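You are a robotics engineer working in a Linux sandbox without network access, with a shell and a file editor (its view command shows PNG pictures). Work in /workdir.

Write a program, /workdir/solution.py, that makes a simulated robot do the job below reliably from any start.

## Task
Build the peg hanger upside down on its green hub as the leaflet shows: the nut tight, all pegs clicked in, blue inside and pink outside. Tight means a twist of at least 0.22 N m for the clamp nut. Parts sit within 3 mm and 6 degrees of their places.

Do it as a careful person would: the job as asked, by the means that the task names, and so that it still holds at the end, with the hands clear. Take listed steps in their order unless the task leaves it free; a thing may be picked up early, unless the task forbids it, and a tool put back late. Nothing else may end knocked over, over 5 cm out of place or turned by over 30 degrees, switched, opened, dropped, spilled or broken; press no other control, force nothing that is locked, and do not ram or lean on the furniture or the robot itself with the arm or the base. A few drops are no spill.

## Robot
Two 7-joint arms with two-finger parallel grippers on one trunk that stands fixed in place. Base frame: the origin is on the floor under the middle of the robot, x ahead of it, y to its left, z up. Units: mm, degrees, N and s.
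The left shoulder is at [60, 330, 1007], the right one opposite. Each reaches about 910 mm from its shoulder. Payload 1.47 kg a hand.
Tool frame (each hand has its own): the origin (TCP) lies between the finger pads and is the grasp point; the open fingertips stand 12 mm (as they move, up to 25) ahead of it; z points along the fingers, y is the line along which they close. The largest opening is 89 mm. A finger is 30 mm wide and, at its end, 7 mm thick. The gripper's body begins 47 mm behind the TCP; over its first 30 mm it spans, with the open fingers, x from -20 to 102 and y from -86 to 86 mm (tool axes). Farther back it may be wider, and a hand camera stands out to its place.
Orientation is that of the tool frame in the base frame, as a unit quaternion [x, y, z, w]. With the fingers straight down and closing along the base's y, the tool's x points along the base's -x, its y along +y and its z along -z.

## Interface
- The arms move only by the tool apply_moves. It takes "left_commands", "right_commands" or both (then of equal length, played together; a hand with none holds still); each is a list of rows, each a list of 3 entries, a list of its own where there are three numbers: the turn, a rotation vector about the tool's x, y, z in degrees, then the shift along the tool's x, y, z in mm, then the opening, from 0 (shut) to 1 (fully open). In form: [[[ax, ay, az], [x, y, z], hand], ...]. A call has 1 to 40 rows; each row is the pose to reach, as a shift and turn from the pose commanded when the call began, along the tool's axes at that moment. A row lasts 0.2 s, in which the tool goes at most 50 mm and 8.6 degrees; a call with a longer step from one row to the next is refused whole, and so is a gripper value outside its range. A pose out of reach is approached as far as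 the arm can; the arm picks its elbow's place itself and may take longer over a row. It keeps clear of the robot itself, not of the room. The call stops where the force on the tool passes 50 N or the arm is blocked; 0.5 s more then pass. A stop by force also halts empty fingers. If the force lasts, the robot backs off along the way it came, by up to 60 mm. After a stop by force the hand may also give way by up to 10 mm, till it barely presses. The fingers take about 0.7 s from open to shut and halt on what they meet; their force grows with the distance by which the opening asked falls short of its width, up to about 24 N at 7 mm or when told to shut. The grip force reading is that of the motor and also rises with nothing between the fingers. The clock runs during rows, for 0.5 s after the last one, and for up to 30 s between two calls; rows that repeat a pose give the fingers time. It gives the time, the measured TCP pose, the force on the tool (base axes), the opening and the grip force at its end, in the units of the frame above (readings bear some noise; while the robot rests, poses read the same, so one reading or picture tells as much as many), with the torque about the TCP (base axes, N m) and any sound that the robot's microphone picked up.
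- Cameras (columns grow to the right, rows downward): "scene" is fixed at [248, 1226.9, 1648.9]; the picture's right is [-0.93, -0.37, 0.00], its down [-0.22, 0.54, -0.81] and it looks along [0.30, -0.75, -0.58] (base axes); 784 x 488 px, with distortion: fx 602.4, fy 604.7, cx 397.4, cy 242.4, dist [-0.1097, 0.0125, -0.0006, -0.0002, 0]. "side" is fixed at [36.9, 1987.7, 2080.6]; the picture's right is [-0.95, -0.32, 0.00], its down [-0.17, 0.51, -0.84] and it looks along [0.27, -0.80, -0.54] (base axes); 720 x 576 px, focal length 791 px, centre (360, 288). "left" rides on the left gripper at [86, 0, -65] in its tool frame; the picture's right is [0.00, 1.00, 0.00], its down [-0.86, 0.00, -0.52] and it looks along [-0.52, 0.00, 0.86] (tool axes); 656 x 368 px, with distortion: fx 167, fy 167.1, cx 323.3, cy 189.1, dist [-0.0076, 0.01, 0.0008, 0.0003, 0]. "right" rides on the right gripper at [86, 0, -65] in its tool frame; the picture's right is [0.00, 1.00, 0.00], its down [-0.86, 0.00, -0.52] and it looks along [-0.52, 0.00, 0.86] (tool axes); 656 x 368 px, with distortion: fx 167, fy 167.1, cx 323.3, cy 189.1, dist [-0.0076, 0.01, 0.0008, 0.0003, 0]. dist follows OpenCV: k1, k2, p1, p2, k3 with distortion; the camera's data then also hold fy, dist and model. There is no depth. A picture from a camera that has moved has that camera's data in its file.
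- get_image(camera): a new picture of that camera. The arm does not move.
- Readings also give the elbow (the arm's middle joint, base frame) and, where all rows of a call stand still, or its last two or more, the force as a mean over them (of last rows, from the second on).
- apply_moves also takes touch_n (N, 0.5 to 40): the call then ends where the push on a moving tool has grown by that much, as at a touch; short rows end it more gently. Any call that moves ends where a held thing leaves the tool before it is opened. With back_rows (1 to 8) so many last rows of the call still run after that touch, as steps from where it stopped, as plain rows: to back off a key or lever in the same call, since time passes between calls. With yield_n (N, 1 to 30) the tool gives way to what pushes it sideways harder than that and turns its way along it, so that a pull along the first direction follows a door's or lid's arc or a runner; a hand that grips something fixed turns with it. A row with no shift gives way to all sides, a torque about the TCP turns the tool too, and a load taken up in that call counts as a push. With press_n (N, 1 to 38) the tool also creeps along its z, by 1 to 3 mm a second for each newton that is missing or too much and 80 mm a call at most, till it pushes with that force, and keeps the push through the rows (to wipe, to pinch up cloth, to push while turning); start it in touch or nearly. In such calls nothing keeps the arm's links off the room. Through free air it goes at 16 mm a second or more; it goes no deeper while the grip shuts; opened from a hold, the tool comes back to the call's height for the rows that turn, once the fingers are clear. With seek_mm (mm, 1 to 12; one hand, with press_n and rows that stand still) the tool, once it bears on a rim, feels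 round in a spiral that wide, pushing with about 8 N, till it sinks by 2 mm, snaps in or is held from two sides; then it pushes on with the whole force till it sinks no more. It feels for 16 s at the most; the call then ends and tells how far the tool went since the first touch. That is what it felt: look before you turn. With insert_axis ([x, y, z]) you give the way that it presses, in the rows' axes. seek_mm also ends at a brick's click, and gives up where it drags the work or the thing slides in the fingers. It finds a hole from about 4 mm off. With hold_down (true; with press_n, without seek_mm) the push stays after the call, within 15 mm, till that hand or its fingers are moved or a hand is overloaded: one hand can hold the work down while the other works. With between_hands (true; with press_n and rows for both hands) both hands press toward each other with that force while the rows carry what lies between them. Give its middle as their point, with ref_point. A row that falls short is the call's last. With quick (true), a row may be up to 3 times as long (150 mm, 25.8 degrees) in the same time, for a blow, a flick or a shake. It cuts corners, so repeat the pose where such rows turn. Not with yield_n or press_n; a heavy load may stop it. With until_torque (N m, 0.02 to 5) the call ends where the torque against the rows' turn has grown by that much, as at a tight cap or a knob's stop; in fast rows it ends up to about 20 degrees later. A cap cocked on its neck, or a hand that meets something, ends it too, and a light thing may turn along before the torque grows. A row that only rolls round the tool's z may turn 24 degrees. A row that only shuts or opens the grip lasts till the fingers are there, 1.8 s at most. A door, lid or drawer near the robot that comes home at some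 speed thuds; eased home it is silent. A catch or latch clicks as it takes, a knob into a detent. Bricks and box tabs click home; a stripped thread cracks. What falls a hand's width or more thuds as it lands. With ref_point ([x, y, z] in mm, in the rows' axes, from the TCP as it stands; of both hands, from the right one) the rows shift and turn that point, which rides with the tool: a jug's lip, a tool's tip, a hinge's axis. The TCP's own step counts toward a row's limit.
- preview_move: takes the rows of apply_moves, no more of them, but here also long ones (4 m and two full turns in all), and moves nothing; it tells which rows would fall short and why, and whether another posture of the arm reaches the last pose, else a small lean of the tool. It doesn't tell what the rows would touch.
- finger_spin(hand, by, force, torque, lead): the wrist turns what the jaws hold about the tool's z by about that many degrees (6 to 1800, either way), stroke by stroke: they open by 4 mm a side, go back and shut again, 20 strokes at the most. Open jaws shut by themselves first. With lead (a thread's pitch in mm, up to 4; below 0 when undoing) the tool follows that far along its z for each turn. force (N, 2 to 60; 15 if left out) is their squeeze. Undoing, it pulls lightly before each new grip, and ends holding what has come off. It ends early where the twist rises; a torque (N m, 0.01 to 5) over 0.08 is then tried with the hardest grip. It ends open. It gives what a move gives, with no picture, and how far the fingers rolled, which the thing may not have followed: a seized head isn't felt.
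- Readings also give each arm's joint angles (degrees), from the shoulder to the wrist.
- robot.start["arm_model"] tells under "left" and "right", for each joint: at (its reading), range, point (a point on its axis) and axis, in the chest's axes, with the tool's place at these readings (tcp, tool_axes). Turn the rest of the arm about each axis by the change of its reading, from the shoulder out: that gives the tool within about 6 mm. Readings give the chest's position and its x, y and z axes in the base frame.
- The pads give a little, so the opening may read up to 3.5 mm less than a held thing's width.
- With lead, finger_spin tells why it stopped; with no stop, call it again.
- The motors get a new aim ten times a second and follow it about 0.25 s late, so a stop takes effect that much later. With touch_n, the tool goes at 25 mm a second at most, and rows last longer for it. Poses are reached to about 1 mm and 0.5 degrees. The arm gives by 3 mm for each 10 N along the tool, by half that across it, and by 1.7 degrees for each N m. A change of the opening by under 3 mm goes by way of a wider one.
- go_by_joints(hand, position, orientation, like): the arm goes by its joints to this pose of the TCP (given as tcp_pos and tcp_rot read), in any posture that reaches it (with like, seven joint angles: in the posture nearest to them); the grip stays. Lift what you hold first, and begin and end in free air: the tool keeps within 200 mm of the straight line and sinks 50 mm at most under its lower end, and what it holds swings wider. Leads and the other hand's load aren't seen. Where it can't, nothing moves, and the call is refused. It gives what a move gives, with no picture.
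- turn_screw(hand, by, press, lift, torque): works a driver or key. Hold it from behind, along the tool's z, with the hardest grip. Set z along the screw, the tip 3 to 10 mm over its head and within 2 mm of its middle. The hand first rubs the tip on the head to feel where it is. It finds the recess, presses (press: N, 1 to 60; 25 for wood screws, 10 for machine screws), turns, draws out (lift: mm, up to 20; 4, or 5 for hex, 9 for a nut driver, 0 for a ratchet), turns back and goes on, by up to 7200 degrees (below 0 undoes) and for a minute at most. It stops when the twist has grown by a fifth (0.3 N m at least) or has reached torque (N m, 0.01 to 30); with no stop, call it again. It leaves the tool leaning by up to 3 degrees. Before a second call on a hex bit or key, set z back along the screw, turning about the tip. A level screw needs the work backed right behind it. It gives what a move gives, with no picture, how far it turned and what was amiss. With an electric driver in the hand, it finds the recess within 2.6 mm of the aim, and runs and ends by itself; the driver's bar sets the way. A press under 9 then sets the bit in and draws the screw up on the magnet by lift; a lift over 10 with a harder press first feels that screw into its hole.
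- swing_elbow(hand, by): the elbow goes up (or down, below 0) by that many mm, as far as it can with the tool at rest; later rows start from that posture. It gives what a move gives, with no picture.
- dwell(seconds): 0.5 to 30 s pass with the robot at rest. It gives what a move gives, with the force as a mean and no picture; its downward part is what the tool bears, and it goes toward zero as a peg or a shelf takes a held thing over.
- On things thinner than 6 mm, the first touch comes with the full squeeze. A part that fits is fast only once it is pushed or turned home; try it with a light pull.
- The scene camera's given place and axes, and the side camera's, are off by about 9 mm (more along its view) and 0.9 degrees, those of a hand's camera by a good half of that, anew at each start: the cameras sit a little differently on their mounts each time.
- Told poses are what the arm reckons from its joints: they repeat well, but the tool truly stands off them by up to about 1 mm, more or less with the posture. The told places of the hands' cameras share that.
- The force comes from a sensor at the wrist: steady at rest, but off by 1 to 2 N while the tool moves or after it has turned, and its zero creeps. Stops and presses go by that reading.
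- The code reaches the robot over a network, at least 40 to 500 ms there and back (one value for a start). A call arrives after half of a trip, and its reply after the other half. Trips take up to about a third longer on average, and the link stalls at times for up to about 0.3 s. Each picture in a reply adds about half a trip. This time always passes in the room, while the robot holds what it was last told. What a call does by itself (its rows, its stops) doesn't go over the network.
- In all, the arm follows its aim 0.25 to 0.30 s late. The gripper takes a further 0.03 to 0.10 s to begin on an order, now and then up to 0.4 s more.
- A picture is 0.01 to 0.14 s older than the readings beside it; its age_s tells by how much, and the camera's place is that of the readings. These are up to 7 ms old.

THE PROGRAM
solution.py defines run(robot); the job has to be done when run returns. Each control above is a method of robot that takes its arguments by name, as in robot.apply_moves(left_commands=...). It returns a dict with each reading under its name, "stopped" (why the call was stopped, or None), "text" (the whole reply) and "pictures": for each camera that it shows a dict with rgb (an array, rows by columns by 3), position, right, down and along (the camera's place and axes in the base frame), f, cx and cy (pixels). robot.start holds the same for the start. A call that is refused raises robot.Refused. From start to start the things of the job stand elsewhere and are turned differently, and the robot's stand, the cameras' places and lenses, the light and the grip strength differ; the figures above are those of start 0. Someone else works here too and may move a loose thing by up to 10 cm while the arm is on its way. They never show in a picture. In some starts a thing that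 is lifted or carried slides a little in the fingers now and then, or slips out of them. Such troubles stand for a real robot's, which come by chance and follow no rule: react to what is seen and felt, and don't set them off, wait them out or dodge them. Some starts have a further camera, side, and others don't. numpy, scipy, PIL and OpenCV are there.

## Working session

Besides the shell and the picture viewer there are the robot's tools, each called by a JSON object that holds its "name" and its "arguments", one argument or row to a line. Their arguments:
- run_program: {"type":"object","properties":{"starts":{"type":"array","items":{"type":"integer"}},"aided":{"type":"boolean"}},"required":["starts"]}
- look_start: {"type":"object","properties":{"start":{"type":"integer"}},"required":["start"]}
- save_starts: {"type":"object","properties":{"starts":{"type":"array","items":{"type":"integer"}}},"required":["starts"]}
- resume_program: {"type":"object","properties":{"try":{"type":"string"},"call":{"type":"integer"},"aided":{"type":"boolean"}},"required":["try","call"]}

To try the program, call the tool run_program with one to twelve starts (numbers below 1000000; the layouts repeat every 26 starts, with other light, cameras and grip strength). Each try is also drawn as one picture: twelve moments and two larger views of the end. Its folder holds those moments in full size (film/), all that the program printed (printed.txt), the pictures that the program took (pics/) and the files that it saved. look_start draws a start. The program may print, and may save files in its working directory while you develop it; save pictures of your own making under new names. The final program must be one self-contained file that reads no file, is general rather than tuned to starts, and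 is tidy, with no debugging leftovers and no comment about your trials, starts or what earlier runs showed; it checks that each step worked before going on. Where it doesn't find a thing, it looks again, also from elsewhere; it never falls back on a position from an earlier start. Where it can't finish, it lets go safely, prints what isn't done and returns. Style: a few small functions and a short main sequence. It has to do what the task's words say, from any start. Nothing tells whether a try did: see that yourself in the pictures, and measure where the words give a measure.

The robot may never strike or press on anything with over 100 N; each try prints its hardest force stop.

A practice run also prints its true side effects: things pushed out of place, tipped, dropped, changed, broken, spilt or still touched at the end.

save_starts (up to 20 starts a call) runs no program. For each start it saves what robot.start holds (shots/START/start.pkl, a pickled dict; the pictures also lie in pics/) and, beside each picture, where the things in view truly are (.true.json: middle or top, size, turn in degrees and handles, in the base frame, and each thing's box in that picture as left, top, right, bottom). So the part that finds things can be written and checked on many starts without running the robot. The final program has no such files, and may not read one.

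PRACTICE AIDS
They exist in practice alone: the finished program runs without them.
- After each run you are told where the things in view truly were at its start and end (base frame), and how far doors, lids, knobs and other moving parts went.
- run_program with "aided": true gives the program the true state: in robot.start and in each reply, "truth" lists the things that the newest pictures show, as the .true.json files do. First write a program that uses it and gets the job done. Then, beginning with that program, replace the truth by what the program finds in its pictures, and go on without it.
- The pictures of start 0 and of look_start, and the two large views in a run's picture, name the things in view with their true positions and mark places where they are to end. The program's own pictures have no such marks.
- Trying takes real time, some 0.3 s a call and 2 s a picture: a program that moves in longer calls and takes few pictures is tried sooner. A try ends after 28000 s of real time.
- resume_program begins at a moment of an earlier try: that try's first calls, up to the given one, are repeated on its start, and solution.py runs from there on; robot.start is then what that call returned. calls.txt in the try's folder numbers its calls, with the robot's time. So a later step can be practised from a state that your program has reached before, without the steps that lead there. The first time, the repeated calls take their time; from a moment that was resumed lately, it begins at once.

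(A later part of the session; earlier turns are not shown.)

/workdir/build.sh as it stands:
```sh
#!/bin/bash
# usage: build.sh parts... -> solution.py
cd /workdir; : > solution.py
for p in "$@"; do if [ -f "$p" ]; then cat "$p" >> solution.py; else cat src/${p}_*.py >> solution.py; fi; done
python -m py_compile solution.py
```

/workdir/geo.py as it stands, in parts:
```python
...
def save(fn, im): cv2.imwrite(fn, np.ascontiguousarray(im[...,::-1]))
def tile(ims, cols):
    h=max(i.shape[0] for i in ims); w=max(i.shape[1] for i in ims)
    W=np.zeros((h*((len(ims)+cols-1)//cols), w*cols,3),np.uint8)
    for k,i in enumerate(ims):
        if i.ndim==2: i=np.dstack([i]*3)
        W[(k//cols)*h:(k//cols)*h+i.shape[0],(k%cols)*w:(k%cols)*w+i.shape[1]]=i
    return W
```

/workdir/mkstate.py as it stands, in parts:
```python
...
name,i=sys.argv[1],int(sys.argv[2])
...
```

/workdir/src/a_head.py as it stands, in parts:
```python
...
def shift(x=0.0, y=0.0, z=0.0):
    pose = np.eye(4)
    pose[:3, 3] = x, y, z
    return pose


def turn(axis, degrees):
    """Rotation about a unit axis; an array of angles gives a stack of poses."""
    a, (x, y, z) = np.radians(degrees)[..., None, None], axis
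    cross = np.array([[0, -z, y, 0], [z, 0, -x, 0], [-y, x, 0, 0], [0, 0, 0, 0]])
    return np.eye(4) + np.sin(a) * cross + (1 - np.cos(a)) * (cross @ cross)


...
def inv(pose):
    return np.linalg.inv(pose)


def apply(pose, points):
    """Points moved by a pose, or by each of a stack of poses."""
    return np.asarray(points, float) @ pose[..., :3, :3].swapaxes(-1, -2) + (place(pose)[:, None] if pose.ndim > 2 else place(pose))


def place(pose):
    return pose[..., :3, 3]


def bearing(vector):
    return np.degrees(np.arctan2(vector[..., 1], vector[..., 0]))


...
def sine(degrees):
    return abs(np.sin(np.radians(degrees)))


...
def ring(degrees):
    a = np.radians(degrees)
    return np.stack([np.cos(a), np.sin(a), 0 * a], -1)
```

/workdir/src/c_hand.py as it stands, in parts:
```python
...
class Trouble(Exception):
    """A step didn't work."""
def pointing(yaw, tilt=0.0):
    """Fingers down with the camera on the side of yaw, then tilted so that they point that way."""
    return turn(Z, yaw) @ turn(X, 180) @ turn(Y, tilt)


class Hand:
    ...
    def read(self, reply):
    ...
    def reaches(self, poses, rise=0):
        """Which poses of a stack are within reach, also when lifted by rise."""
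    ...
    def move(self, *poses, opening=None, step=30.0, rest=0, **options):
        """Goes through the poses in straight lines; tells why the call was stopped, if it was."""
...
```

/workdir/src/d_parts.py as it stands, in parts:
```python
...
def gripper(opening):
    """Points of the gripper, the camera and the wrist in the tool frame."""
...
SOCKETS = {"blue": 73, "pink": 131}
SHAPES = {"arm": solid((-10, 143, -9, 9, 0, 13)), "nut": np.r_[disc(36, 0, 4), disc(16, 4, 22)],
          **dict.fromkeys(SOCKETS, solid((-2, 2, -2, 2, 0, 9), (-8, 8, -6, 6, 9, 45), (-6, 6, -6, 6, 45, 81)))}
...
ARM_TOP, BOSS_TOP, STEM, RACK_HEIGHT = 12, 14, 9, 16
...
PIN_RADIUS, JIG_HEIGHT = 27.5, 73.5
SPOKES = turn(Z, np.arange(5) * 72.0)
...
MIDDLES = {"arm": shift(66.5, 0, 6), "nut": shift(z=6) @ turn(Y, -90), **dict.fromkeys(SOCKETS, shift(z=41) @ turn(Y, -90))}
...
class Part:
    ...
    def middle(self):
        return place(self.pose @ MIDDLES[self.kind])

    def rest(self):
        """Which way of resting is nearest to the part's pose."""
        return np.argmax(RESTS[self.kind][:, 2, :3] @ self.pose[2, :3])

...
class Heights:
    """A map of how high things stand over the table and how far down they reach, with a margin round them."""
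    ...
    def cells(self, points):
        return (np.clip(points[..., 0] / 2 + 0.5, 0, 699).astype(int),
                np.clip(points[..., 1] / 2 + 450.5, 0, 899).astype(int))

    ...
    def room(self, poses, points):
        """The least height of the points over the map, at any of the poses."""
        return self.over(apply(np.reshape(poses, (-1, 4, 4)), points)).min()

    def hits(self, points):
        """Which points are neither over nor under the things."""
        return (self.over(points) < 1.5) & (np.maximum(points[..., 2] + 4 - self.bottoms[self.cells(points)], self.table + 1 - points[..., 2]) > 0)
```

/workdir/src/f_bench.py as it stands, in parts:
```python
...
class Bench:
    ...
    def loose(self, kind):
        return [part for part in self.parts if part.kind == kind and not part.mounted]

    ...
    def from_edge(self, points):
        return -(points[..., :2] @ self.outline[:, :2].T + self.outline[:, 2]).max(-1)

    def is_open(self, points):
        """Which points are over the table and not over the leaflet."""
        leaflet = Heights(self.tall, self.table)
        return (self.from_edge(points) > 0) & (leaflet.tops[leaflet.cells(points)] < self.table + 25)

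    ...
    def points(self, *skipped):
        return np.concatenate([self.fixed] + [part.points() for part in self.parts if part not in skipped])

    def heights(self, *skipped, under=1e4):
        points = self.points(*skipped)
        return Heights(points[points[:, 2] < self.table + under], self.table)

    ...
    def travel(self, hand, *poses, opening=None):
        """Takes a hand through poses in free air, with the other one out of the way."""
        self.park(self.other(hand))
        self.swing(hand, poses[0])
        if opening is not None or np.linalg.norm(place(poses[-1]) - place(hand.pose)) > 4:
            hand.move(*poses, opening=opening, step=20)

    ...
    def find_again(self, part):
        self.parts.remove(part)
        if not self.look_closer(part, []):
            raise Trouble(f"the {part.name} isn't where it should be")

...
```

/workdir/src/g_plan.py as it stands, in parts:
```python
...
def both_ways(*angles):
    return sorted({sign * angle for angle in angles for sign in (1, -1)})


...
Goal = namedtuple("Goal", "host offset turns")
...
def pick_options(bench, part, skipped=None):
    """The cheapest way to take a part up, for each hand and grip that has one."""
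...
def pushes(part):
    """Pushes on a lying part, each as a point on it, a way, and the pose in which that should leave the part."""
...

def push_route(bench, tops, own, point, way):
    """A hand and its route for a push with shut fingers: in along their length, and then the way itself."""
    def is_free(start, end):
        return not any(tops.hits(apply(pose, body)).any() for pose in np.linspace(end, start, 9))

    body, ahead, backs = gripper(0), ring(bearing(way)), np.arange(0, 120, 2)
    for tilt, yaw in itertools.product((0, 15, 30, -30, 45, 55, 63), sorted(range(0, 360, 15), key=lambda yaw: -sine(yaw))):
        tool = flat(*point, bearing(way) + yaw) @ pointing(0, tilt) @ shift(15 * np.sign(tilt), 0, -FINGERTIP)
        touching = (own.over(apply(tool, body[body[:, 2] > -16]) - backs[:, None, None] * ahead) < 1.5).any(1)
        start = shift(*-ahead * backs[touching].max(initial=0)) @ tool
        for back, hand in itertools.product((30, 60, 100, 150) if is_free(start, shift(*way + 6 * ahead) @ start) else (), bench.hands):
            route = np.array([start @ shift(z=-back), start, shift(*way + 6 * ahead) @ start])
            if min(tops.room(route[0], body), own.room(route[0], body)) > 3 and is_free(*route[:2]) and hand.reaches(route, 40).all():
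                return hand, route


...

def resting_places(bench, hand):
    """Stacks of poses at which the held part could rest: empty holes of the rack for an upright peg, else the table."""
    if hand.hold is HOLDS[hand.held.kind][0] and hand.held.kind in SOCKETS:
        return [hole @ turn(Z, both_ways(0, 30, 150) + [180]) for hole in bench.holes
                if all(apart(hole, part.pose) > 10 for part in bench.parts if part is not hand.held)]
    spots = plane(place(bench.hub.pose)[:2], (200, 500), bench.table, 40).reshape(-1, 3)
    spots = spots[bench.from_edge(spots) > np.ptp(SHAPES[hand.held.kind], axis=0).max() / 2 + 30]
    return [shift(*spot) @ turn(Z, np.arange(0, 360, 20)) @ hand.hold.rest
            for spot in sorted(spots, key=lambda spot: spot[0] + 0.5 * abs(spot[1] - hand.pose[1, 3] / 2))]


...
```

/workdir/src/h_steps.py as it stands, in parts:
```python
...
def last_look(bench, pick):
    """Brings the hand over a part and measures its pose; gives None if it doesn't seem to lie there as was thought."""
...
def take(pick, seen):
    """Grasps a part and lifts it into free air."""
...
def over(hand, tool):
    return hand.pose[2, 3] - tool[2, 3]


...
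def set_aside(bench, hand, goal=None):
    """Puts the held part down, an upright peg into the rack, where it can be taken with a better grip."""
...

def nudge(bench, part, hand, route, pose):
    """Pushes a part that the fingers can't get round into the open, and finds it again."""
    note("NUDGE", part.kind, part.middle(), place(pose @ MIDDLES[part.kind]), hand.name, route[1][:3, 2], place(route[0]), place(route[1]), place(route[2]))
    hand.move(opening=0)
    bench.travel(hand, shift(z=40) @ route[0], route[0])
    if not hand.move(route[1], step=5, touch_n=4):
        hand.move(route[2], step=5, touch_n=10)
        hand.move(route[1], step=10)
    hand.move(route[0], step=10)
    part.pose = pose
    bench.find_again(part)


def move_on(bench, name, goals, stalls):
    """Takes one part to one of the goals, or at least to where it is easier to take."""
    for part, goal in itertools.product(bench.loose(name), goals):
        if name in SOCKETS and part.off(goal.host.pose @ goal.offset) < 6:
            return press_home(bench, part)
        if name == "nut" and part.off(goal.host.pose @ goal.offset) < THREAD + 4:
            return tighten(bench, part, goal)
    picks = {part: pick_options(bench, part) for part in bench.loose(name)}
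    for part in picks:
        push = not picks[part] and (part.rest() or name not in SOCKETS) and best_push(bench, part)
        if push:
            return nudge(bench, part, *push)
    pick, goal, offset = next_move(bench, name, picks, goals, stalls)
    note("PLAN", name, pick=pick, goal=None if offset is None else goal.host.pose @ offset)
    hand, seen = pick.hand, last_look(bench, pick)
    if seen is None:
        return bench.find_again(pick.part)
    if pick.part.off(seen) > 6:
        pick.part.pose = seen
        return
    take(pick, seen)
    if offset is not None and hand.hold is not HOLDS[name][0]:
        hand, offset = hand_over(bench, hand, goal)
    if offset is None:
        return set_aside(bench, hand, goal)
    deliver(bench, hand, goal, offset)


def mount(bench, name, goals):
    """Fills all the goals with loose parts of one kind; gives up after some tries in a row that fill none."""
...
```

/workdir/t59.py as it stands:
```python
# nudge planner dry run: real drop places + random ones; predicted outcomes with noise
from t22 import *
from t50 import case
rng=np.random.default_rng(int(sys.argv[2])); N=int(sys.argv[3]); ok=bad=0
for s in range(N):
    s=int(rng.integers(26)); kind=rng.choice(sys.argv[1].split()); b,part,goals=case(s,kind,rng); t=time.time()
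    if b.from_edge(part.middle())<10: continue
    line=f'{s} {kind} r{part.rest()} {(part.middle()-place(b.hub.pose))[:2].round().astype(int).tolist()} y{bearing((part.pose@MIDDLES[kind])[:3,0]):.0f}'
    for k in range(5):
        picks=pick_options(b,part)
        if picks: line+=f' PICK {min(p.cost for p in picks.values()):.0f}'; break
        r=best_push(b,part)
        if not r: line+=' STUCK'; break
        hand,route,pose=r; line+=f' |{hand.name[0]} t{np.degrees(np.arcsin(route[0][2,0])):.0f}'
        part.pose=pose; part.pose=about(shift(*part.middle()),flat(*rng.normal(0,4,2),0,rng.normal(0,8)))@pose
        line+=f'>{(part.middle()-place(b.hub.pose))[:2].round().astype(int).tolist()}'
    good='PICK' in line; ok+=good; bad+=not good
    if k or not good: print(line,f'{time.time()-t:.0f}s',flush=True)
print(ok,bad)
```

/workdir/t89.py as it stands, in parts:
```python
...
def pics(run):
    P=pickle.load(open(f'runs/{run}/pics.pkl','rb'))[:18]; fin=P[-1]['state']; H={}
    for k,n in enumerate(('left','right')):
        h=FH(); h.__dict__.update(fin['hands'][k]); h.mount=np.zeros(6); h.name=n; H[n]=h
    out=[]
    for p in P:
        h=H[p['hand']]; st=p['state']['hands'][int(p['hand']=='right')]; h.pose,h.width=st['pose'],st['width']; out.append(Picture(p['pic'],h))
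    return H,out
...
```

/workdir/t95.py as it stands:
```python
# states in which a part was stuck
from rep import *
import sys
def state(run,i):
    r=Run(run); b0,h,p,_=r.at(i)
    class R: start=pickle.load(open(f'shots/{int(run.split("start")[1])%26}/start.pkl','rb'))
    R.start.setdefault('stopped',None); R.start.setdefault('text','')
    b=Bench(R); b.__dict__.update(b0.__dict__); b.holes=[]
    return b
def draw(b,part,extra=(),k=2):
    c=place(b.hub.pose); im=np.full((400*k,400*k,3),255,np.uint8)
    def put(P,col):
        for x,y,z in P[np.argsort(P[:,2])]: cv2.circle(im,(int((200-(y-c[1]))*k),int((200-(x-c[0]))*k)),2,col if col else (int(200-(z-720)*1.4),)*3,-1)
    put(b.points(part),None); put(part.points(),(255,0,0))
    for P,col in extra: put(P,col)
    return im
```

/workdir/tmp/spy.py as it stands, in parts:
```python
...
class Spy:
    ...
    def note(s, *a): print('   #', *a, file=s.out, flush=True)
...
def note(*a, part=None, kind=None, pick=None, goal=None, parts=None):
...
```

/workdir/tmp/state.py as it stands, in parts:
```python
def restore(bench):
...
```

```bash
cd /workdir; export OMP_NUM_THREADS=1; cat tmp/ed.py; python - <<'E'
import sys; sys.path.insert(0,'tmp')
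from ed import sub
s=open('src/g_plan.py').read()
a=s.index('def push_route('); b=s.index('def resting_places(')
new='''def push_route(hands, body, tops, own, point, way):
    """A hand and its route for a push with the lowest end of its body: in along the fingers, and then the way itself."""
    def is_free(start, end):
        return not any(tops.hits(apply(pose, body)).any() for pose in np.linspace(end, start, 9))

    front, ahead, backs = body[body[:, 2] > -16], ring(bearing(way)), np.arange(0, 120, 2)
    yaws = bearing(way) + sorted(range(0, 360, 15), key=lambda yaw: -sine(yaw))
    for roll, tilt, yaw in itertools.product((0, 30, -30), (0, 15, 30, -30, 45, -45, 55, 63), yaws):
        tool = pointing(yaw, tilt) @ turn(X, roll)
        tips = apply(tool, front)
        tool = shift(*point - tips[tips[:, 2] < tips[:, 2].min() + 1].mean(0)) @ tool
        touching = (own.over(apply(tool, front) - backs[:, None, None] * ahead) < 1.5).any(1)
        start = shift(*-ahead * backs[touching].max(initial=0)) @ tool
        for back, hand in itertools.product((30, 60, 100, 150) if is_free(start, shift(*way + 6 * ahead) @ start) else (), hands):
            route = np.array([start @ shift(z=-back), start, shift(*way + 6 * ahead) @ start])
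            if min(tops.room(route[0], body), own.room(route[0], body)) > 3 and is_free(*route[:2]) and hand.reaches(route, 40).all():
                return hand, route


def pushers(bench):
    """What there is to push with, as hands, their body and a pick: the shut fingers, or a peg that sticks far out of them."""
    yield bench.hands, gripper(0), None
    picks = [pick for kind in SOCKETS for peg in bench.loose(kind) if not peg.rest() for pick in pick_options(bench, peg).values()]
    for hand, pick in {pick.hand: pick for pick in sorted(picks, key=lambda pick: inv(pick.grip)[2, 3] - pick.cost / 10)}.items():
        yield [hand], np.r_[gripper(pick.hold.width), apply(inv(pick.grip), SHAPES[pick.part.kind])], pick


def best_push(bench, part):
    """A push into the open, as the pick of a peg to push with, a hand, its route and the part's pose after it.

    If possible it is one that frees the part at once.
    """
    def helps(pose):
        return (crowding(pose) < 0.96 * crowding(part.pose) and max(rubs(pose), rubs((pose + part.pose) / 2)) <= rubs(part.pose) + 0.05
                and bench.from_edge(apply(pose, shape)).min() > 15 and bench.is_open(apply(pose, shape)).all())

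    tops, own, shape, found = bench.heights(part), Heights(part.points(), bench.table - 9), SHAPES[part.kind][::3], []
    tall = ndimage.gaussian_filter(np.float32(tops.tops > bench.table + 45), 25)
    crowding = lambda pose: np.quantile(tall[tops.cells(apply(pose, shape))], 0.2)
    rubs = lambda pose: tops.hits(apply(shift(z=2) @ pose, shape)).mean()
    helpful = sorted((push for push in pushes(part) if helps(push[2])), key=lambda push: crowding(push[2]))
    for hands, body, stick in pushers(bench):
        routes = ((push_route(hands, body, tops, own, point, way), pose) for point, way, pose in helpful)
        for route, pose in itertools.islice(((route, pose) for route, pose in routes if route), 8):
            found.append((len(pick_options(bench, Part(part.kind, pose), part)), -crowding(pose), (stick, *route, pose)))
            if found[-1][0] >= 20:
                break
        if any(count for count, *_ in found):
            break
    return max(found, key=lambda push: push[:2])[2] if found else None


'''
open('src/g_plan.py','w').write(s[:a]+new+s[b:])
E
cat > t99.py <<'E'
from t95 import *
ims=[]
for run,i,kind in (('037_start173',32,'arm'),('037_start173',45,'arm'),('037_start181',125,'blue'),('037_start181',135,'blue')):
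    b=state(run,i); part=min(b.loose(kind),key=lambda p:np.linalg.norm(p.middle()-place(b.hub.pose))); t=time.time()
    r=best_push(b,part); print(run,i,f'{time.time()-t:.0f}s',end=' ')
    if not r: print('none'); continue
    stick,hand,route,pose=r; print(stick and (stick.part.kind,place(stick.grip),stick.grip[:3,2]),hand.name,route[1][:3,2],route[1][:3,0],place(route),len(pick_options(b,Part(kind,pose),part)))
    body=np.r_[gripper(12),apply(inv(stick.grip),SHAPES['blue'])] if stick else gripper(0); W=apply(route[1],body)
    ims.append(draw(b,part,[(apply(pose,SHAPES[kind]),(255,180,180)),(W[W[:,2]<b.table+90],(0,0,255))])[100:700,100:700])
if ims: save('tmp/a.png',tile(ims,2))
E
python t99.py
```

```text
def sub(p, old, new, n=1):
    s = open(p).read(); assert s.count(old) == n, (p, s.count(old), old[:60]); open(p, 'w').write(s.replace(old, new))
sub('src/h_steps.py', '''        swings = about(pads, np.r_[turn(Y, both_ways(5, 10, 15)), turn(Z, both_ways(4, 8, 12))])
        guesses = np.r_[part.pose @ SLIDES, swings @ part.pose]
        seen, met = best_fit([bench.hide(picture, part)], guesses,''', '''        guesses = [skew @ part.pose @ slide for skew in about(pads, turn(Z, both_ways(0, 6, 12))) for slide in SLIDES]
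        guesses += [sag @ part.pose for sag in about(pads, turn(Y, both_ways(5, 10, 15)))]
        seen, met = best_fit([picture], guesses,''')
sub('src/h_steps.py', '''    else:
        note("in hand", part.kind, part=part.pose, kind=part.kind)
''', '')
sub('src/h_steps.py', 'check_grip(bench, hand,', 'check_grip(hand,', 4)
sub('src/h_steps.py', '''    picture = hand.picture()
    check_grip(hand, picture)
    seen, met = best_fit([bench.hide(picture, goal.host)], [socket @ shift(y=way) for way in (0, 3, -3, 6, -6)], PIECES["socket"], (2, 2, 0, 0, 0, 0))
''', '''    guesses = [socket @ shift(y=way) for way in (0, 3, -3, 6, -6)]
    seen, met = best_fit([bench.hide(hand.picture(), goal.host)], guesses, PIECES["socket"], (2, 2, 0, 0, 0, 0))
''')
037_start173 32 2s none
037_start173 45 2s none
037_start181 125 2s none
037_start181 135 2s noneTraceback (most recent call last):
  File "<stdin>", line 2, in <module>
  File "/workdir/tmp/ed.py", line 3, in <module>
    sub('src/h_steps.py', '''        swings = about(pads, np.r_[turn(Y, both_ways(5, 10, 15)), turn(Z, both_ways(4, 8, 12))])
    ~~~^^^^^^^^^^^^^^^^^^^^^^^^^^^^^^^^^^^^^^^^^^^^^^^^^^^^^^^^^^^^^^^^^^^^^^^^^^^^^^^^^^^^^^^^^^^^^^^^^^^^^^^^^^^^^^^^^^^^^^
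            guesses = np.r_[part.pose @ SLIDES, swings @ part.pose]
            ^^^^^^^^^^^^^^^^^^^^^^^^^^^^^^^^^^^^^^^^^^^^^^^^^^^^^^^
            seen, met = best_fit([bench.hide(picture, part)], guesses,''', '''        guesses = [skew @ part.pose @ slide for skew in about(pads, turn(Z, both_ways(0, 6, 12))) for slide in SLIDES]
            ^^^^^^^^^^^^^^^^^^^^^^^^^^^^^^^^^^^^^^^^^^^^^^^^^^^^^^^^^^^^^^^^^^^^^^^^^^^^^^^^^^^^^^^^^^^^^^^^^^^^^^^^^^^^^^^^^^^^^^^^^^^^^^^^^^^^^^^^^^^^^^^^^^^^^^^^^^^^^^^^^^^^^^^^^^^^^^^^^^^^^^^^
            guesses += [sag @ part.pose for sag in about(pads, turn(Y, both_ways(5, 10, 15)))]
            ^^^^^^^^^^^^^^^^^^^^^^^^^^^^^^^^^^^^^^^^^^^^^^^^^^^^^^^^^^^^^^^^^^^^^^^^^^^^^^^^^^
            seen, met = best_fit([picture], guesses,''')
            ^^^^^^^^^^^^^^^^^^^^^^^^^^^^^^^^^^^^^^^^^^^^
  File "/workdir/tmp/ed.py", line 2, in sub
    s = open(p).read(); assert s.count(old) == n, (p, s.count(old), old[:60]); open(p, 'w').write(s.replace(old, new))
                               ^^^^^^^^^^^^^^^^^
AssertionError: ('src/h_steps.py', 0, '        swings = about(pads, np.r_[turn(Y, both_ways(5, 10, ')
```

```bash
cd /workdir; export OMP_NUM_THREADS=1; head -2 tmp/ed.py > tmp/ed2.py; mv tmp/ed2.py tmp/ed.py; diff -rq src old/v3e; python - <<'E'
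s=open('src/g_plan.py').read()
a=s.index('def push_route('); b=s.index('def resting_places(')
new='''def push_route(hands, body, tops, own, point, way):
    """A hand and its route for a push with the lowest end of its body: in along the fingers, and then the way itself."""
    def is_free(start, end):
        return not any(tops.hits(apply(pose, body)).any() for pose in np.linspace(end, start, 9))

    front, ahead, backs = body[body[:, 2] > -16], ring(bearing(way)), np.arange(0, 120, 2)
    yaws = bearing(way) + sorted(range(0, 360, 15), key=lambda yaw: -sine(yaw))
    for roll, tilt, yaw in itertools.product((0, 30, -30), (0, 15, 30, -30, 45, -45, 55, 63), yaws):
        tool = pointing(yaw, tilt) @ turn(X, roll)
        tips = apply(tool, front)
        tool = shift(*point - tips[tips[:, 2] < tips[:, 2].min() + 1].mean(0)) @ tool
        touching = (own.over(apply(tool, front) - backs[:, None, None] * ahead) < 1.5).any(1)
        start = shift(*-ahead * backs[touching].max(initial=0)) @ tool
        for back, hand in itertools.product((30, 60, 100, 150) if is_free(start, shift(*way + 6 * ahead) @ start) else (), hands):
            route = np.array([start @ shift(z=-back), start, shift(*way + 6 * ahead) @ start])
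            if min(tops.room(route[0], body), own.room(route[0], body)) > 3 and is_free(*route[:2]) and hand.reaches(route, 40).all():
                return hand, route


def pushers(bench):
    """What there is to push with, as hands, their body and a pick: the shut fingers, or a peg that sticks far out of them."""
    yield bench.hands, gripper(0), None
    picks = [pick for kind in SOCKETS for peg in bench.loose(kind) if not peg.rest() for pick in pick_options(bench, peg).values()]
    for hand, pick in {pick.hand: pick for pick in sorted(picks, key=lambda pick: inv(pick.grip)[2, 3] - pick.cost / 10)}.items():
        yield [hand], np.r_[gripper(pick.hold.width), apply(inv(pick.grip), SHAPES[pick.part.kind])], pick


def best_push(bench, part):
    """A push into the open, as the pick of a peg to push with, a hand, its route and the part's pose after it.

    If possible it is one that frees the part at once.
    """
    def helps(pose):
        return (crowding(pose) < 0.96 * crowding(part.pose) and max(rubs(pose), rubs((pose + part.pose) / 2)) <= rubs(part.pose) + 0.05
                and bench.from_edge(apply(pose, shape)).min() > 15 and bench.is_open(apply(pose, shape)).all())

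    tops, own, shape, found = bench.heights(part), Heights(part.points(), bench.table - 9), SHAPES[part.kind][::3], []
    tall = ndimage.gaussian_filter(np.float32(tops.tops > bench.table + 45), 25)
    crowding = lambda pose: np.quantile(tall[tops.cells(apply(pose, shape))], 0.2)
    rubs = lambda pose: tops.hits(apply(shift(z=2) @ pose, shape)).mean()
    helpful = sorted((push for push in pushes(part) if helps(push[2])), key=lambda push: crowding(push[2]))
    for hands, body, stick in pushers(bench):
        routes = ((push_route(hands, body, tops, own, point, way), pose) for point, way, pose in helpful)
        for route, pose in itertools.islice(((route, pose) for route, pose in routes if route), 8):
            found.append((len(pick_options(bench, Part(part.kind, pose), part)), -crowding(pose), (stick, *route, pose)))
            if found[-1][0] >= 20:
                break
        if any(count for count, *_ in found):
            break
    return max(found, key=lambda push: push[:2])[2] if found else None


'''
open('src/g_plan.py','w').write(s[:a]+new+s[b:])
E
python t99.py
```

```text
037_start173 32 23s ('blue', array([ 0.,  0., 72.]), array([ 0.28,  0.  , -0.96])) left [-0.11 -0.23 -0.97] [-0.41 -0.87  0.26] [[669.75 103.48 819.13]
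 [666.43  96.46 790.15]
 [712.27 100.21 790.15]] 57
037_start173 45 29s ('blue', array([ 0.,  0., 72.]), array([ 0.28,  0.  , -0.96])) left [-0.11 -0.23 -0.97] [-0.41 -0.87  0.26] [[669.75 103.48 819.13]
 [666.43  96.46 790.15]
 [712.27 100.21 790.15]] 48
037_start181 125 17s ('pink', array([ 0.,  0., 72.]), array([ 0.,  0., -1.])) right [ 0.22  0.76 -0.61] [-0.27  0.65  0.71] [[ 641.08 -136.    806.33]
 [ 654.5   -90.5   769.58]
 [ 648.74 -136.14  769.58]] 45
037_start181 135 17s ('pink', array([ 0.,  0., 72.]), array([ 0.,  0., -1.])) right [ 0.22  0.76 -0.61] [-0.27  0.65  0.71] [[ 641.08 -136.    806.33]
 [ 654.5   -90.5   769.58]
 [ 648.74 -136.14  769.58]] 41
```

View /workdir/tmp/a.png

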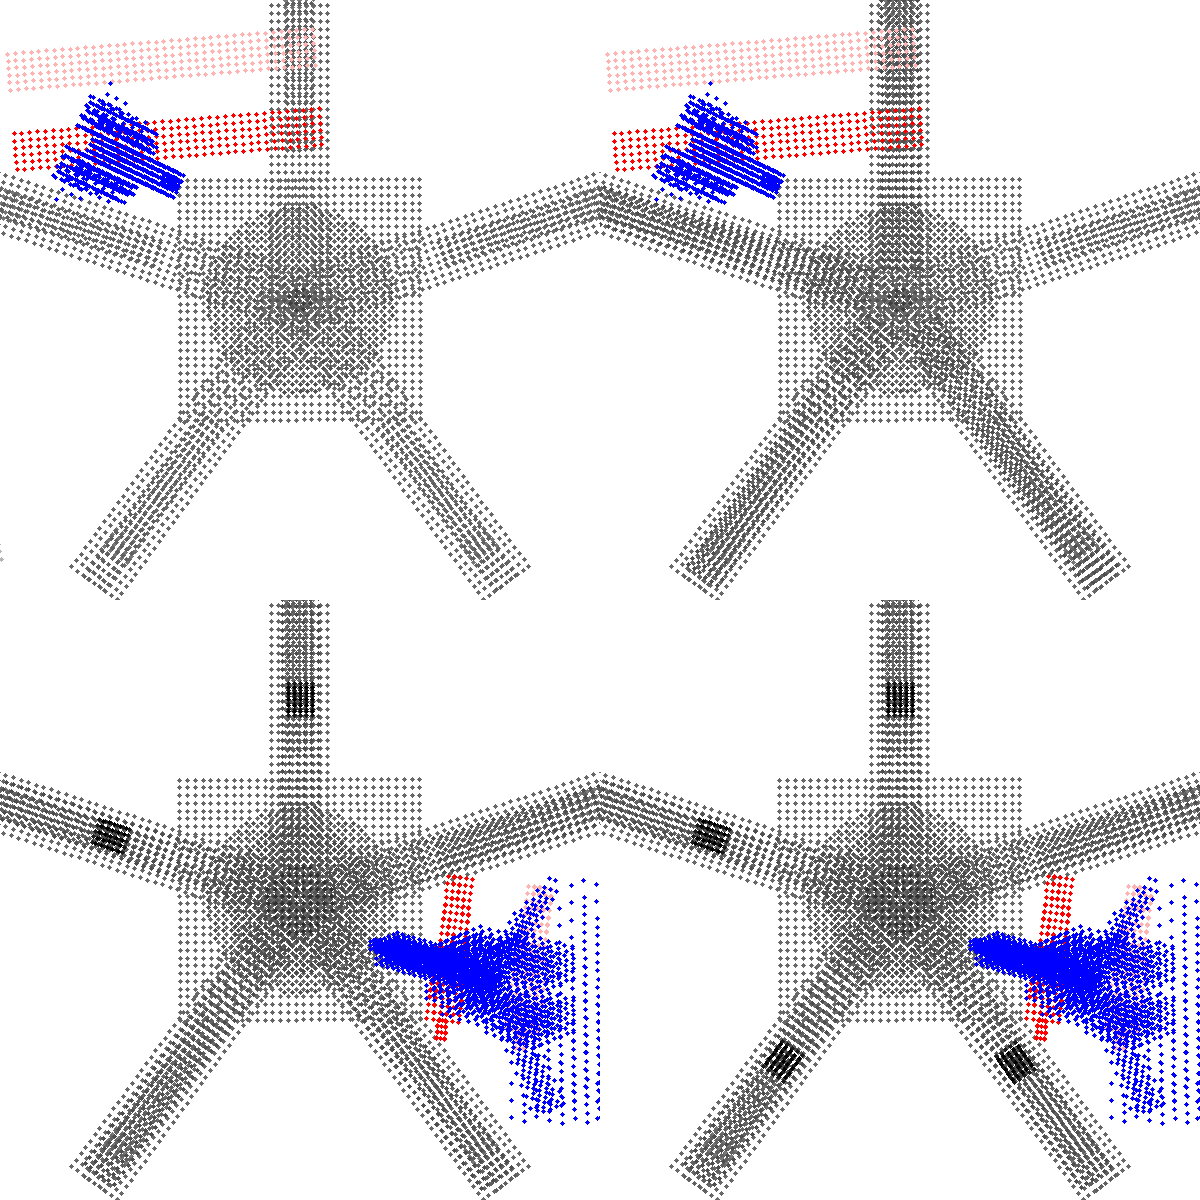

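```bash
cd /workdir; export OMP_NUM_THREADS=1; python - <<'E'
import sys; sys.path.insert(0,'tmp')
from ed import sub
s=open('src/h_steps.py').read()
a=s.index('def nudge('); b=s.index('def move_on(')
new='''def nudge(bench, part, stick, hand, route, pose):
    """Pushes a part that the fingers can't get round into the open, if need be with a peg, and finds it again."""
    note("NUDGE", part.kind, part.middle(), place(pose @ MIDDLES[part.kind]), hand.name, stick and place(stick.part.pose), route[1][:3, 2], place(route[0]), place(route[1]), place(route[2]))
    if stick:
        seen = last_look(bench, stick)
        if seen is None:
            return bench.find_again(stick.part)
        take(stick, seen)
    hand.move(opening=0)
    bench.travel(hand, shift(z=40) @ route[0], route[0])
    if not hand.move(route[1], step=5, touch_n=4):
        hand.move(route[2], step=5, touch_n=10)
        hand.move(route[1], step=10)
    hand.move(route[0], step=10)
    part.pose = pose
    if stick:
        set_aside(bench, hand)
    bench.find_again(part)


'''
open('src/h_steps.py','w').write(s[:a]+new+s[b:])
s=open('t59.py').read().replace("hand,route,pose=r; line+=f' |{hand.name[0]} t","stick,hand,route,pose=r; line+=f' |{hand.name[0]}{\"STICK\" if stick else \"\"} t")
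open('t59.py','w').write(s)
E
sed -i 's/^load_src(globals(),.a.,.b.,.c.,.d.,.e.,.e2.,.f.,.g.)$/&/' t22.py
(nice python t59.py "arm blue pink nut arm blue pink" 5 150 > tmp/mc5.txt 2>&1 &)
python mkstate.py 037_start173 32
cat > tmp/exp.py <<'E'

def build(bench):
    restore(bench)
    bench.holes = [p.pose for p in bench.parts if p.kind in SOCKETS and not p.mounted and not p.rest()]
    pins = [Goal(bench.hub, spoke @ shift(PIN_RADIUS), [(0, 0)]) for spoke in SPOKES]
    for _ in range(3):
        move_on(bench, "arm", pins, 0)
        if any(p.mounted for p in bench.parts): break
E
./build.sh a b c d e e2 f g h tmp/spy.py tmp/state.py tmp/exp.py
```

```text
142 187444
```

{"name": "resume_program", "arguments": {
  "try": "037_start173",
  "call": 137
}}

```text
start 173: the program ran to its end; ended at 394 s after 76 calls; force stops 0; side effects: none; picture: runs/038_start173/film.png
truly, at the start (base frame, mm): hanger arm middle [537.0, 173.0, 727.0], turned -170.0 degrees; hanger arm middle [552.0, 393.0, 727.0], turned -125.0 degrees; hanger arm middle [420.0, 282.0, 727.0], turned -90.0 degrees; hanger arm middle [718.0, 128.0, 727.0], turned -84.0 degrees; hanger arm middle [694.0, 394.0, 727.0], turned -132.0 degrees; swivel peg middle [482.0, -285.0, 767.0], turned 0.0 degrees; swivel peg middle [530.0, -285.0, 767.0], turned 0.0 degrees; swivel peg middle [578.0, -345.0, 767.0], turned 0.0 degrees; swivel peg middle [626.0, -285.0, 767.0], turned 0.0 degrees; swivel peg middle [482.0, -345.0, 767.0], turned 0.0 degrees; swivel peg middle [674.0, -345.0, 767.0], turned 0.0 degrees; swivel peg middle [578.0, -285.0, 767.0], turned 0.0 degrees; swivel peg middle [674.0, -285.0, 767.0], turned 0.0 degrees; swivel peg middle [626.0, -345.0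, 767.0], turned 0.0 degrees; swivel peg middle [530.0, -345.0, 767.0], turned 0.0 degrees; clamp nut middle [790.0, -83.0, 731.0], turned 92.0 degrees
truly, at the end (base frame, mm): hanger arm middle [537.0, 173.0, 727.0], turned -170.0 degrees; hanger arm middle [552.0, 393.0, 727.0], turned -125.0 degrees; hanger arm middle [420.0, 282.0, 727.0], turned -90.0 degrees; hanger arm middle [517.0, -56.0, 801.0], turned -144.0 degrees; hanger arm middle [694.0, 394.0, 727.0], turned -132.0 degrees; swivel peg middle [482.0, -285.0, 767.0], turned -32.0 degrees; swivel peg middle [530.0, -285.0, 767.0], turned 0.0 degrees; swivel peg middle [578.0, -345.0, 767.0], turned 0.0 degrees; swivel peg middle [626.0, -285.0, 767.0], turned 0.0 degrees; swivel peg middle [482.0, -345.0, 767.0], turned 0.0 degrees; swivel peg middle [674.0, -345.0, 767.0], turned 0.0 degrees; swivel peg middle [578.0, -285.0, 767.0], turned 0.0 degrees; swivel peg middle [674.0, -285.0, 767.0], turned 0.0 degrees; swivel peg middle [626.0, -345.0, 767.0], turned 0.0 degrees; swivel peg middle [530.0, -345.0, 767.0], turned 0.0 degrees; clamp nut middle [790.0, -83.0, 731.0], turned 92.0 degrees
The peg hanger is built.
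```

```bash
cd /workdir; export OMP_NUM_THREADS=1; cut -c1-220 runs/038_start173/trace.txt | head -48; cat tmp/mc5.txt; python mkstate.py 037_start181 125
cat > tmp/exp.py <<'E'

def build(bench):
    restore(bench)
    bench.holes = [p.pose for p in bench.parts if p.kind in SOCKETS and not p.mounted and not p.rest()]
    arms = [p for p in bench.parts if p.kind == "arm"]
    turns = [(3 * abs(yaw), yaw + side) for yaw in both_ways(0, 20, 45, 70) for side in (0, 180)]
    mount(bench, "blue", [Goal(arm, shift(73, 0, BOSS_TOP - STEM), turns) for arm in arms])
    raise Trouble("end of the experiment")
E
./build.sh a b c d e e2 f g h tmp/spy.py tmp/state.py tmp/exp.py
```

```text
   # NUDGE arm [673.23, 66.28, 726.4] [713.09, 69.55, 726.4] left [481.74, -284.34, 727.4] [-0.09, -0.49, -0.87] [677.41, 107.87, 814.32] [674.72, 93.11, 788.34] [720.57, 96.86, 788.34]
1 248.3 apply l 1r  [715.7, 143.3, 828.4] F [-1.1, -3.2, 1.2] w 88.4  cpu 35.1
2 250.2 go_by l   [695.4, 48.8, 835.7] F [-2.2, -6.1, 2.3] w 88.4  
3 251.9 go_by l   [662.3, -42.6, 844.8] F [-2.4, -5.9, 2.8] w 88.4  
4 253.7 go_by l   [615.5, -130.5, 855.6] F [-1.5, -5.0, 2.3] w 88.4  
5 255.5 go_by l   [554.8, -211.2, 866.7] F [-1.2, -2.9, 1.0] w 88.4  
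6 257.3 go_by l   [481.4, -284.3, 879.2] F [-0.3, 0.6, 0.0] w 88.4  
7 258.7 apply l 3r  [482.2, -283.6, 859.4] F [-0.3, 0.4, -0.1] w 26.3  
8 pic left 0 
   # last look blue [0.08, -1.13, 0.0, 0.0, 0.0, 0.0] [1.0] False 
9 262.9 apply l 17r {'touch_n': 5} [481.7, -285.8, 799.3] F [-0.2, 0.1, -0.1] w 26.3  
10 263.9 apply l 1r  [481.7, -285.8, 799.5] F [-0.2, 0.1, 0.1] w 12.6  
11 266.7 apply l 11r  [481.2, -285.4, 878.7] F [0.2, 0.0, -0.3] w 12.6  
12 267.5 apply l 1r  [481.8, -285.3, 879.3] F [0.0, 0.2, -0.3] w 12.6  
13 268.8 apply l 2r  [481.3, -285.8, 915.2] F [0.3, 0.2, 0.2] w 12.6  
14 270.6 go_by l   [532.0, -227.5, 906.6] F [-0.9, -3.4, 1.4] w 12.6  
15 272.4 go_by l   [574.6, -165.7, 902.4] F [-1.9, -5.6, 2.1] w 12.6  
16 274.1 go_by l   [609.8, -100.0, 900.2] F [-2.3, -6.7, 2.6] w 12.6  
17 275.9 go_by l   [638.7, -32.8, 902.5] F [-2.2, -6.4, 2.5] w 11.8  
18 277.6 go_by l   [661.6, 36.8, 907.2] F [-1.3, -4.2, 1.8] w 11.8  
19 279.4 go_by l   [677.2, 108.4, 914.5] F [-1.1, -1.0, -0.5] w 11.8  
20 281.2 apply l 6r  [677.5, 107.1, 814.5] F [-0.7, -0.8, 0.1] w 11.8  
21 283.0 apply l 6r {'touch_n': 4} [674.8, 93.3, 788.0] F [0.1, 0.1, 0.0] w 11.8  
22 285.7 apply l 10r {'touch_n': 10} [720.0, 97.2, 788.6] F [-0.8, 0.2, 2.4] w 11.8  
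23 287.3 apply l 5r  [674.7, 92.9, 788.3] F [0.0, 0.3, 0.0] w 11.8  
24 288.7 apply l 4r  [678.0, 107.8, 813.9] F [-0.3, -0.2, -0.2] w 11.8  
25 290.4 apply l 4r  [677.1, 108.2, 903.2] F [0.1, -0.2, -0.1] w 11.8  
26 292.3 go_by l   [661.9, 42.8, 896.5] F [-0.8, -3.6, 1.7] w 11.8  
27 294.1 go_by l   [640.8, -22.3, 891.0] F [-1.2, -5.8, 2.7] w 11.8  
28 296.0 go_by l   [613.4, -89.0, 890.1] F [-1.2, -6.0, 3.5] w 11.8  
29 297.8 go_by l   [578.8, -155.0, 892.6] F [-0.2, -4.4, 2.5] w 11.8  
30 299.7 go_by l   [535.2, -220.4, 897.4] F [0.8, -1.3, 1.5] w 11.8  
31 301.6 go_by l   [481.3, -284.1, 903.6] F [1.9, 2.4, -0.6] w 11.8  
32 302.6 apply l 2r  [482.4, -284.2, 879.7] F [1.6, 2.4, -0.4] w 11.8  
33 305.8 apply l 13r {'touch_n': 8} [482.0, -284.3, 819.6] F [-0.2, -0.6, -0.1] w 11.8  
34 pic left 1 
35 309.3 apply l 14r {'touch_n': 3} [481.7, -284.7, 799.3] F [0.1, 0.4, 0.3] w 11.8 ['stopped in row 14 (left hand): TOUCH'] 
36 310.3 apply l 1r  [481.7, -284.7, 799.2] F [0.0, 0.3, -0.4] w 26.3  
37 311.7 apply l 4r  [481.7, -284.5, 853.9] F [0.0, 0.0, -0.5] w 26.3  
38 312.9 apply l 1r  [480.8, -284.8, 859.1] F [-0.2, 0.3, -0.3] w 26.3  
39 314.3 go_by l   [694.3, 63.1, 858.5] F [-0.5, -2.9, 0.7] w 26.3  
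40 315.5 apply l 3r  [694.4, 60.0, 814.1] F [-0.6, -3.3, 1.3] w 88.8  
41 pic left 2 
42 316.8 apply l 1r  [694.5, 60.1, 843.9] F [-1.3, -3.3, 1.7] w 88.8  
43 318.5 go_by l   [710.6, 40.9, 855.4] F [-1.7, -5.2, 1.9] w 88.8  
44 320.2 go_by l   [714.4, 23.9, 864.5] F [-2.6, -6.8, 2.9] w 88.8  
45 pic left 3 
46 322.0 go_by l   [720.7, 42.5, 854.1] F [-2.4, -7.6, 3.4] w 88.8  
17 blue r1 [34, -248] y-0 |rSTICK t0>[105, -253] PICK 30 11s
9 blue r2 [22, 75] y146 |lSTICK t63>[41, 106] |l t63>[74, 85] PICK 2 52s
1 nut r1 [-75, -58] y-109 |lSTICK t63>[-67, -94] |lSTICK t30>[-114, -141] PICK 0 65s
14 pink r4 [-136, -73] y17 |l t55>[-154, -19] PICK 0 2s
8 pink r3 [-6, -248] y-177 STUCK 2s
0 arm r1 [28, 22] y-25 |lSTICK t63>[64, 10] STUCK 83s
1 arm r1 [0, 66] y-148 |lSTICK t63>[34, 94] |lSTICK t63>[98, 136] PICK 1 66s
5 blue r2 [-52, -74] y-169 |rSTICK t55>[-39, -100] PICK 6 33s
651 185960
```

{"name": "resume_program", "arguments": {
  "try": "037_start181",
  "call": 646
}}

```text
start 181: the program ran to its end; ended at 1724 s after 231 calls; force stops 0; side effects: none; picture: runs/039_start181/film.png
truly, at the start (base frame, mm): hanger arm middle [527.0, 87.0, 727.0], turned -101.0 degrees; hanger arm middle [657.0, 118.0, 727.0], turned -11.0 degrees; hanger arm middle [771.0, 138.0, 727.0], turned -88.0 degrees; hanger arm middle [663.0, 336.0, 727.0], turned 126.0 degrees; hanger arm middle [560.0, 321.0, 727.0], turned 80.0 degrees; swivel peg middle [582.0, -285.0, 767.0], turned 0.0 degrees; swivel peg middle [630.0, -285.0, 767.0], turned 0.0 degrees; swivel peg middle [678.0, -345.0, 767.0], turned 0.0 degrees; swivel peg middle [726.0, -285.0, 767.0], turned 0.0 degrees; swivel peg middle [582.0, -345.0, 767.0], turned 0.0 degrees; swivel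 peg middle [774.0, -345.0, 767.0], turned 0.0 degrees; swivel peg middle [678.0, -285.0, 767.0], turned 0.0 degrees; swivel peg middle [774.0, -285.0, 767.0], turned 0.0 degrees; swivel peg middle [726.0, -345.0, 767.0], turned 0.0 degrees; swivel peg middle [630.0, -345.0, 767.0], turned 0.0 degrees; clamp nut middle [610.0, -188.0, 731.0], turned 70.0 degrees
truly, at the end (base frame, mm): hanger arm middle [721.0, -89.0, 801.0], turned -72.0 degrees; hanger arm middle [616.0, -53.0, 801.0], turned -145.0 degrees; hanger arm middle [722.0, 89.0, 801.0], turned 72.0 degrees; hanger arm middle [618.0, 56.0, 801.0], turned 144.0 degrees; hanger arm middle [786.0, 0.0, 801.0], turned 0.0 degrees; swivel peg middle [724.0, 95.0, 840.0], turned 72.0 degrees; swivel peg middle [630.0, -285.0, 767.0], turned 0.0 degrees; swivel peg middle [723.0, -95.0, 840.0], turned 108.0 degrees; swivel peg middle [726.0, -285.0, 767.0], turned 0.0 degrees; swivel peg middle [793.0, 0.0, 840.0], turned 0.0 degrees; swivel peg middle [774.0, -345.0, 767.0], turned 0.0 degrees; swivel peg middle [613.0, 60.0, 840.0], turned 144.0 degrees; swivel peg middle [774.0, -285.0, 767.0], turned 0.0 degrees; swivel peg middle [611.0, -57.0, 840.0], turned 34.0 degrees; swivel peg middle [630.0, -345.0, 767.0], turned 0.0 degrees; clamp nut middle [693.0, 0.0, 817.0], turned 57.0 degrees
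Looking again: the fingers didn't get hold of the pink peg.
Stopped: end of the experiment. Not fitted: 5 x pink peg
```

```bash
cd /workdir; export OMP_NUM_THREADS=1; grep -n "#" runs/039_start181/trace.txt | cut -c1-220 | grep -v "socket\|sits" | head -24; sed -n 1,16p runs/039_start181/trace.txt | cut -c1-200; cat tmp/mc5.txt
```

```text
1:   # NUDGE blue [664.27, -74.54, 727.56] [659.26, -114.23, 727.56] right [629.94, -283.79, 727.56] [0.22, 0.76, -0.61] [641.08, -136.0, 806.33] [654.5, -90.5, 769.58] [648.74, -136.14, 769.58]
9:   # last look pink [-0.05, 0.76, 0.0, 0.0, 0.0, -0.0] [0.34] False 
13:   # TROUBLE the fingers didn't get hold of the pink peg
117:   # coarse blue 0.77 
137:   # fits [(1.2, 1), (1.0, 3), (0.6, 1), (0.5, 3)] [0.57, 0.66, 0.48, 0.8, 0.86]
138:   # fits [(1.2, 1), (1.0, 3), (0.6, 1), (0.5, 3)] [0.57, 0.66, 0.48, 0.8, 0.86]
139:   # merits 0.76 [1.2, 1.23] [array([ 696., -154.,  728.]), array([ 696., -154.,  728.])]
140:   # fine 0.76 True rest 1 
141:   # survey 303 MB 
143:   # PLAN blue rest 1 cost 0 right at [ 667.  -183.   730.4] grip [ 5.5  0.  27.3] tilt 0 side 180 slant [-0.  0. -0.] exit [-17.3  10.    0. ] drawn 0 goal [723.5 -95.7 799.1 127.7]
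152:   # last look blue [-0.0, -0.06, 0.0, -0.09, 0.0, -0.01] [0.8, 0.25] False 
164:   # shown [-3.0, 0.0, 0.0, 0.0, 6.0, 0.0] 0.26 [-0.42, 0.0, 2.12, -0.0, 4.62, 0.0] [0.21, 0.38] [627.9, 187.0, 876.5] 
172:   # taking over taker [0.0, 0.0, 72.0] [0.74, -0.0, -0.67] giver [-19.51, -0.0, 23.72] [0.99, -0.0, 0.15]
193:   # PLAN blue rest 0 cost 0 right at [ 725.9 -344.8  727.6] grip [ 0.  0. 54.] tilt 0 side 0 slant [0. 0. 0.] exit [0. 0. 0.] drawn 0 goal [610.9 -57.2 799.1  35.2]
200:   # last look blue [0.55, 0.61, 0.0, 0.0, 0.0, 0.0] [0.85] False 
215:   # PLAN blue rest 0 cost 0 right at [ 677.7 -285.   727.6] grip [ 0.  0. 54.] tilt 0 side 0 slant [ 0. -0. -0.] exit [0. 0. 0.] drawn 0 goal [612.2  59.7 799.1 143.9]
220:   # last look blue [0.82, 0.44, 0.0, 0.0, 0.0, -0.0] [0.82] False 
   # NUDGE blue [664.27, -74.54, 727.56] [659.26, -114.23, 727.56] right [629.94, -283.79, 727.56] [0.22, 0.76, -0.61] [641.08, -136.0, 806.33] [654.5, -90.5, 769.58] [648.74, -136.14, 769.58]
1 1340.4 go_by r   [608.0, -92.0, 882.9] F [-0.4, 0.5, 0.5] w 88.8  cpu 18.7
2 1342.4 go_by r   [619.5, -140.8, 882.1] F [0.3, 0.1, 0.2] w 88.8  
3 1344.2 go_by r   [627.1, -189.3, 880.6] F [0.3, 0.2, 0.9] w 88.8  
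4 1346.1 go_by r   [630.0, -237.5, 880.3] F [0.2, 0.9, 0.2] w 88.8  
5 1348.0 go_by r   [629.9, -283.9, 879.9] F [0.0, -0.4, 0.7] w 88.8  
6 1349.6 apply r 2r  [629.6, -283.7, 859.2] F [0.0, -0.2, 1.0] w 25.5  
7 pic right 0 
   # last look pink [-0.05, 0.76, 0.0, 0.0, 0.0, -0.0] [0.34] False 
8 1353.5 apply r 15r {'touch_n': 5} [629.7, -283.0, 799.8] F [0.2, 0.0, -0.2] w 25.5  
9 1354.6 apply r 1r  [629.6, -283.0, 799.9] F [0.1, -0.2, -0.1] w 18.5  
10 1355.6 apply r 1r  [629.6, -283.1, 799.9] F [0.1, -0.4, -0.2] w 28.8  
   # TROUBLE the fingers didn't get hold of the pink peg
11 1356.6 apply r 1r  [629.0, -283.2, 814.5] F [0.1, -0.2, 0.1] w 28.8  
12 1358.4 go_by r   [632.1, -243.7, 837.7] F [0.9, 0.1, -0.7] w 28.8  
13 1360.3 go_by r   [620.9, -205.7, 870.7] F [0.3, 0.0, -0.7] w 28.8  
17 blue r1 [34, -248] y-0 |rSTICK t0>[105, -253] PICK 30 11s
9 blue r2 [22, 75] y146 |lSTICK t63>[41, 106] |l t63>[74, 85] PICK 2 52s
1 nut r1 [-75, -58] y-109 |lSTICK t63>[-67, -94] |lSTICK t30>[-114, -141] PICK 0 65s
14 pink r4 [-136, -73] y17 |l t55>[-154, -19] PICK 0 2s
8 pink r3 [-6, -248] y-177 STUCK 2s
0 arm r1 [28, 22] y-25 |lSTICK t63>[64, 10] STUCK 83s
1 arm r1 [0, 66] y-148 |lSTICK t63>[34, 94] |lSTICK t63>[98, 136] PICK 1 66s
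5 blue r2 [-52, -74] y-169 |rSTICK t55>[-39, -100] PICK 6 33s
24 arm r1 [38, 23] y154 |lSTICK t55>[74, 7] STUCK 82s
5 nut r1 [29, -51] y122 STUCK 47s
1 blue r3 [46, 34] y-96 STUCK 36s
1 pink r3 [120, -49] y-145 STUCK 43s
1 pink r2 [126, -333] y-96 |r t15>[115, -405] PICK 4 5s
11 arm r0 [-16, 53] y30 |rSTICK t45>[-45, 65] |rSTICK t63>[-49, 72] |lSTICK t30>[-47, 82] STUCK 134s
15 nut r1 [19, 55] y-105 |lSTICK t15>[62, 50] |lSTICK t30>[86, 46] STUCK 119s
17 nut r1 [70, 19] y102 |lSTICK t0>[70, -15] |rSTICK t30>[71, -1] |lSTICK t15>[79, -18] |lSTICK t30>[84, -33] |lSTICK t45>[68, -48] 234s
20 blue r3 [99, -61] y-105 STUCK 82s
24 nut r1 [31, -57] y89 |rSTICK t30>[50, -56] |lSTICK t45>[67, -41] STUCK 142s
11 blue r1 [79, 79] y-135 |lSTICK t-30>[96, 74] PICK 11 38s
9 blue r2 [-30, -82] y141 |l t55>[-35, -125] PICK 2 5s
22 arm r2 [96, -100] y-88 |rSTICK t30>[132, -112] PICK 15 88s
5 nut r1 [-66, -115] y-165 |l t45>[-93, -143] PICK 1 10s
```

```bash
cd /workdir; export OMP_NUM_THREADS=1; pkill -f t59.py; python - <<'E'
from t95 import *
import glob
b=state('037_start181',125)
print([(p.kind[0],place(p.pose)[:2].round(1).tolist(),round(bearing(p.pose[:3,0]))) for p in b.parts if p.kind in SOCKETS and not p.mounted])
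# yaw errors of rack pegs in all surveys of the last batches
for d in sorted(glob.glob('runs/03[567]_*')):
    P=pickle.load(open(d+'/pics.pkl','rb')); seen=set(); out=[]
    for i,p in enumerate(P):
        for k,q,m in p['state']['parts']:
            if k in SOCKETS and not m and abs(q[2,3]-727.5)<2 and q[2,2]>.999:
                key=tuple(q[:2,3].round(3)); y=(bearing(q[:3,0])+90)%180-90
                if key not in seen and abs(y)>12: out.append((i,q[:2,3].round().astype(int).tolist(),round(y)))
                seen.add(key)
    if out: print(d,len(out),out[:8])
E
```

```text
[('b', [725.9, -344.8], -3), ('b', [677.6, -284.6], -2), ('p', [774.1, -344.8], -4), ('p', [773.8, -284.3], 6), ('p', [725.6, -284.5], -4), ('p', [629.3, -344.7], -6), ('p', [629.9, -283.8], 51), ('b', [623.6, -69.4], 83)]
runs/035_start115 2 [(26, [581, -285], -39), (35, [581, -286], -38)]
runs/035_start118 2 [(50, [580, -394], -69), (95, [579, -394], -69)]
runs/036_start131 2 [(26, [531, -235], -37), (60, [531, -235], -37)]
runs/036_start133 1 [(390, [425, -243], 81)]
runs/036_start136 2 [(68, [430, -284], 31), (84, [430, -286], -80)]
runs/037_start167 2 [(26, [582, -284], 57), (84, [582, -284], 57)]
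runs/037_start173 11 [(52, [531, -345], -68), (68, [530, -344], 13), (100, [530, -284], -71), (100, [531, -345], -68), (116, [530, -284], 18), (124, [531, -344], -69), (148, [529, -283], 71), (172, [531, -345], -69)]
runs/037_start177 1 [(26, [380, -234], -17)]
runs/037_start179 1 [(26, [580, -233], 57)]
runs/037_start181 2 [(120, [630, -284], 51), (255, [630, -284], -13)]
```

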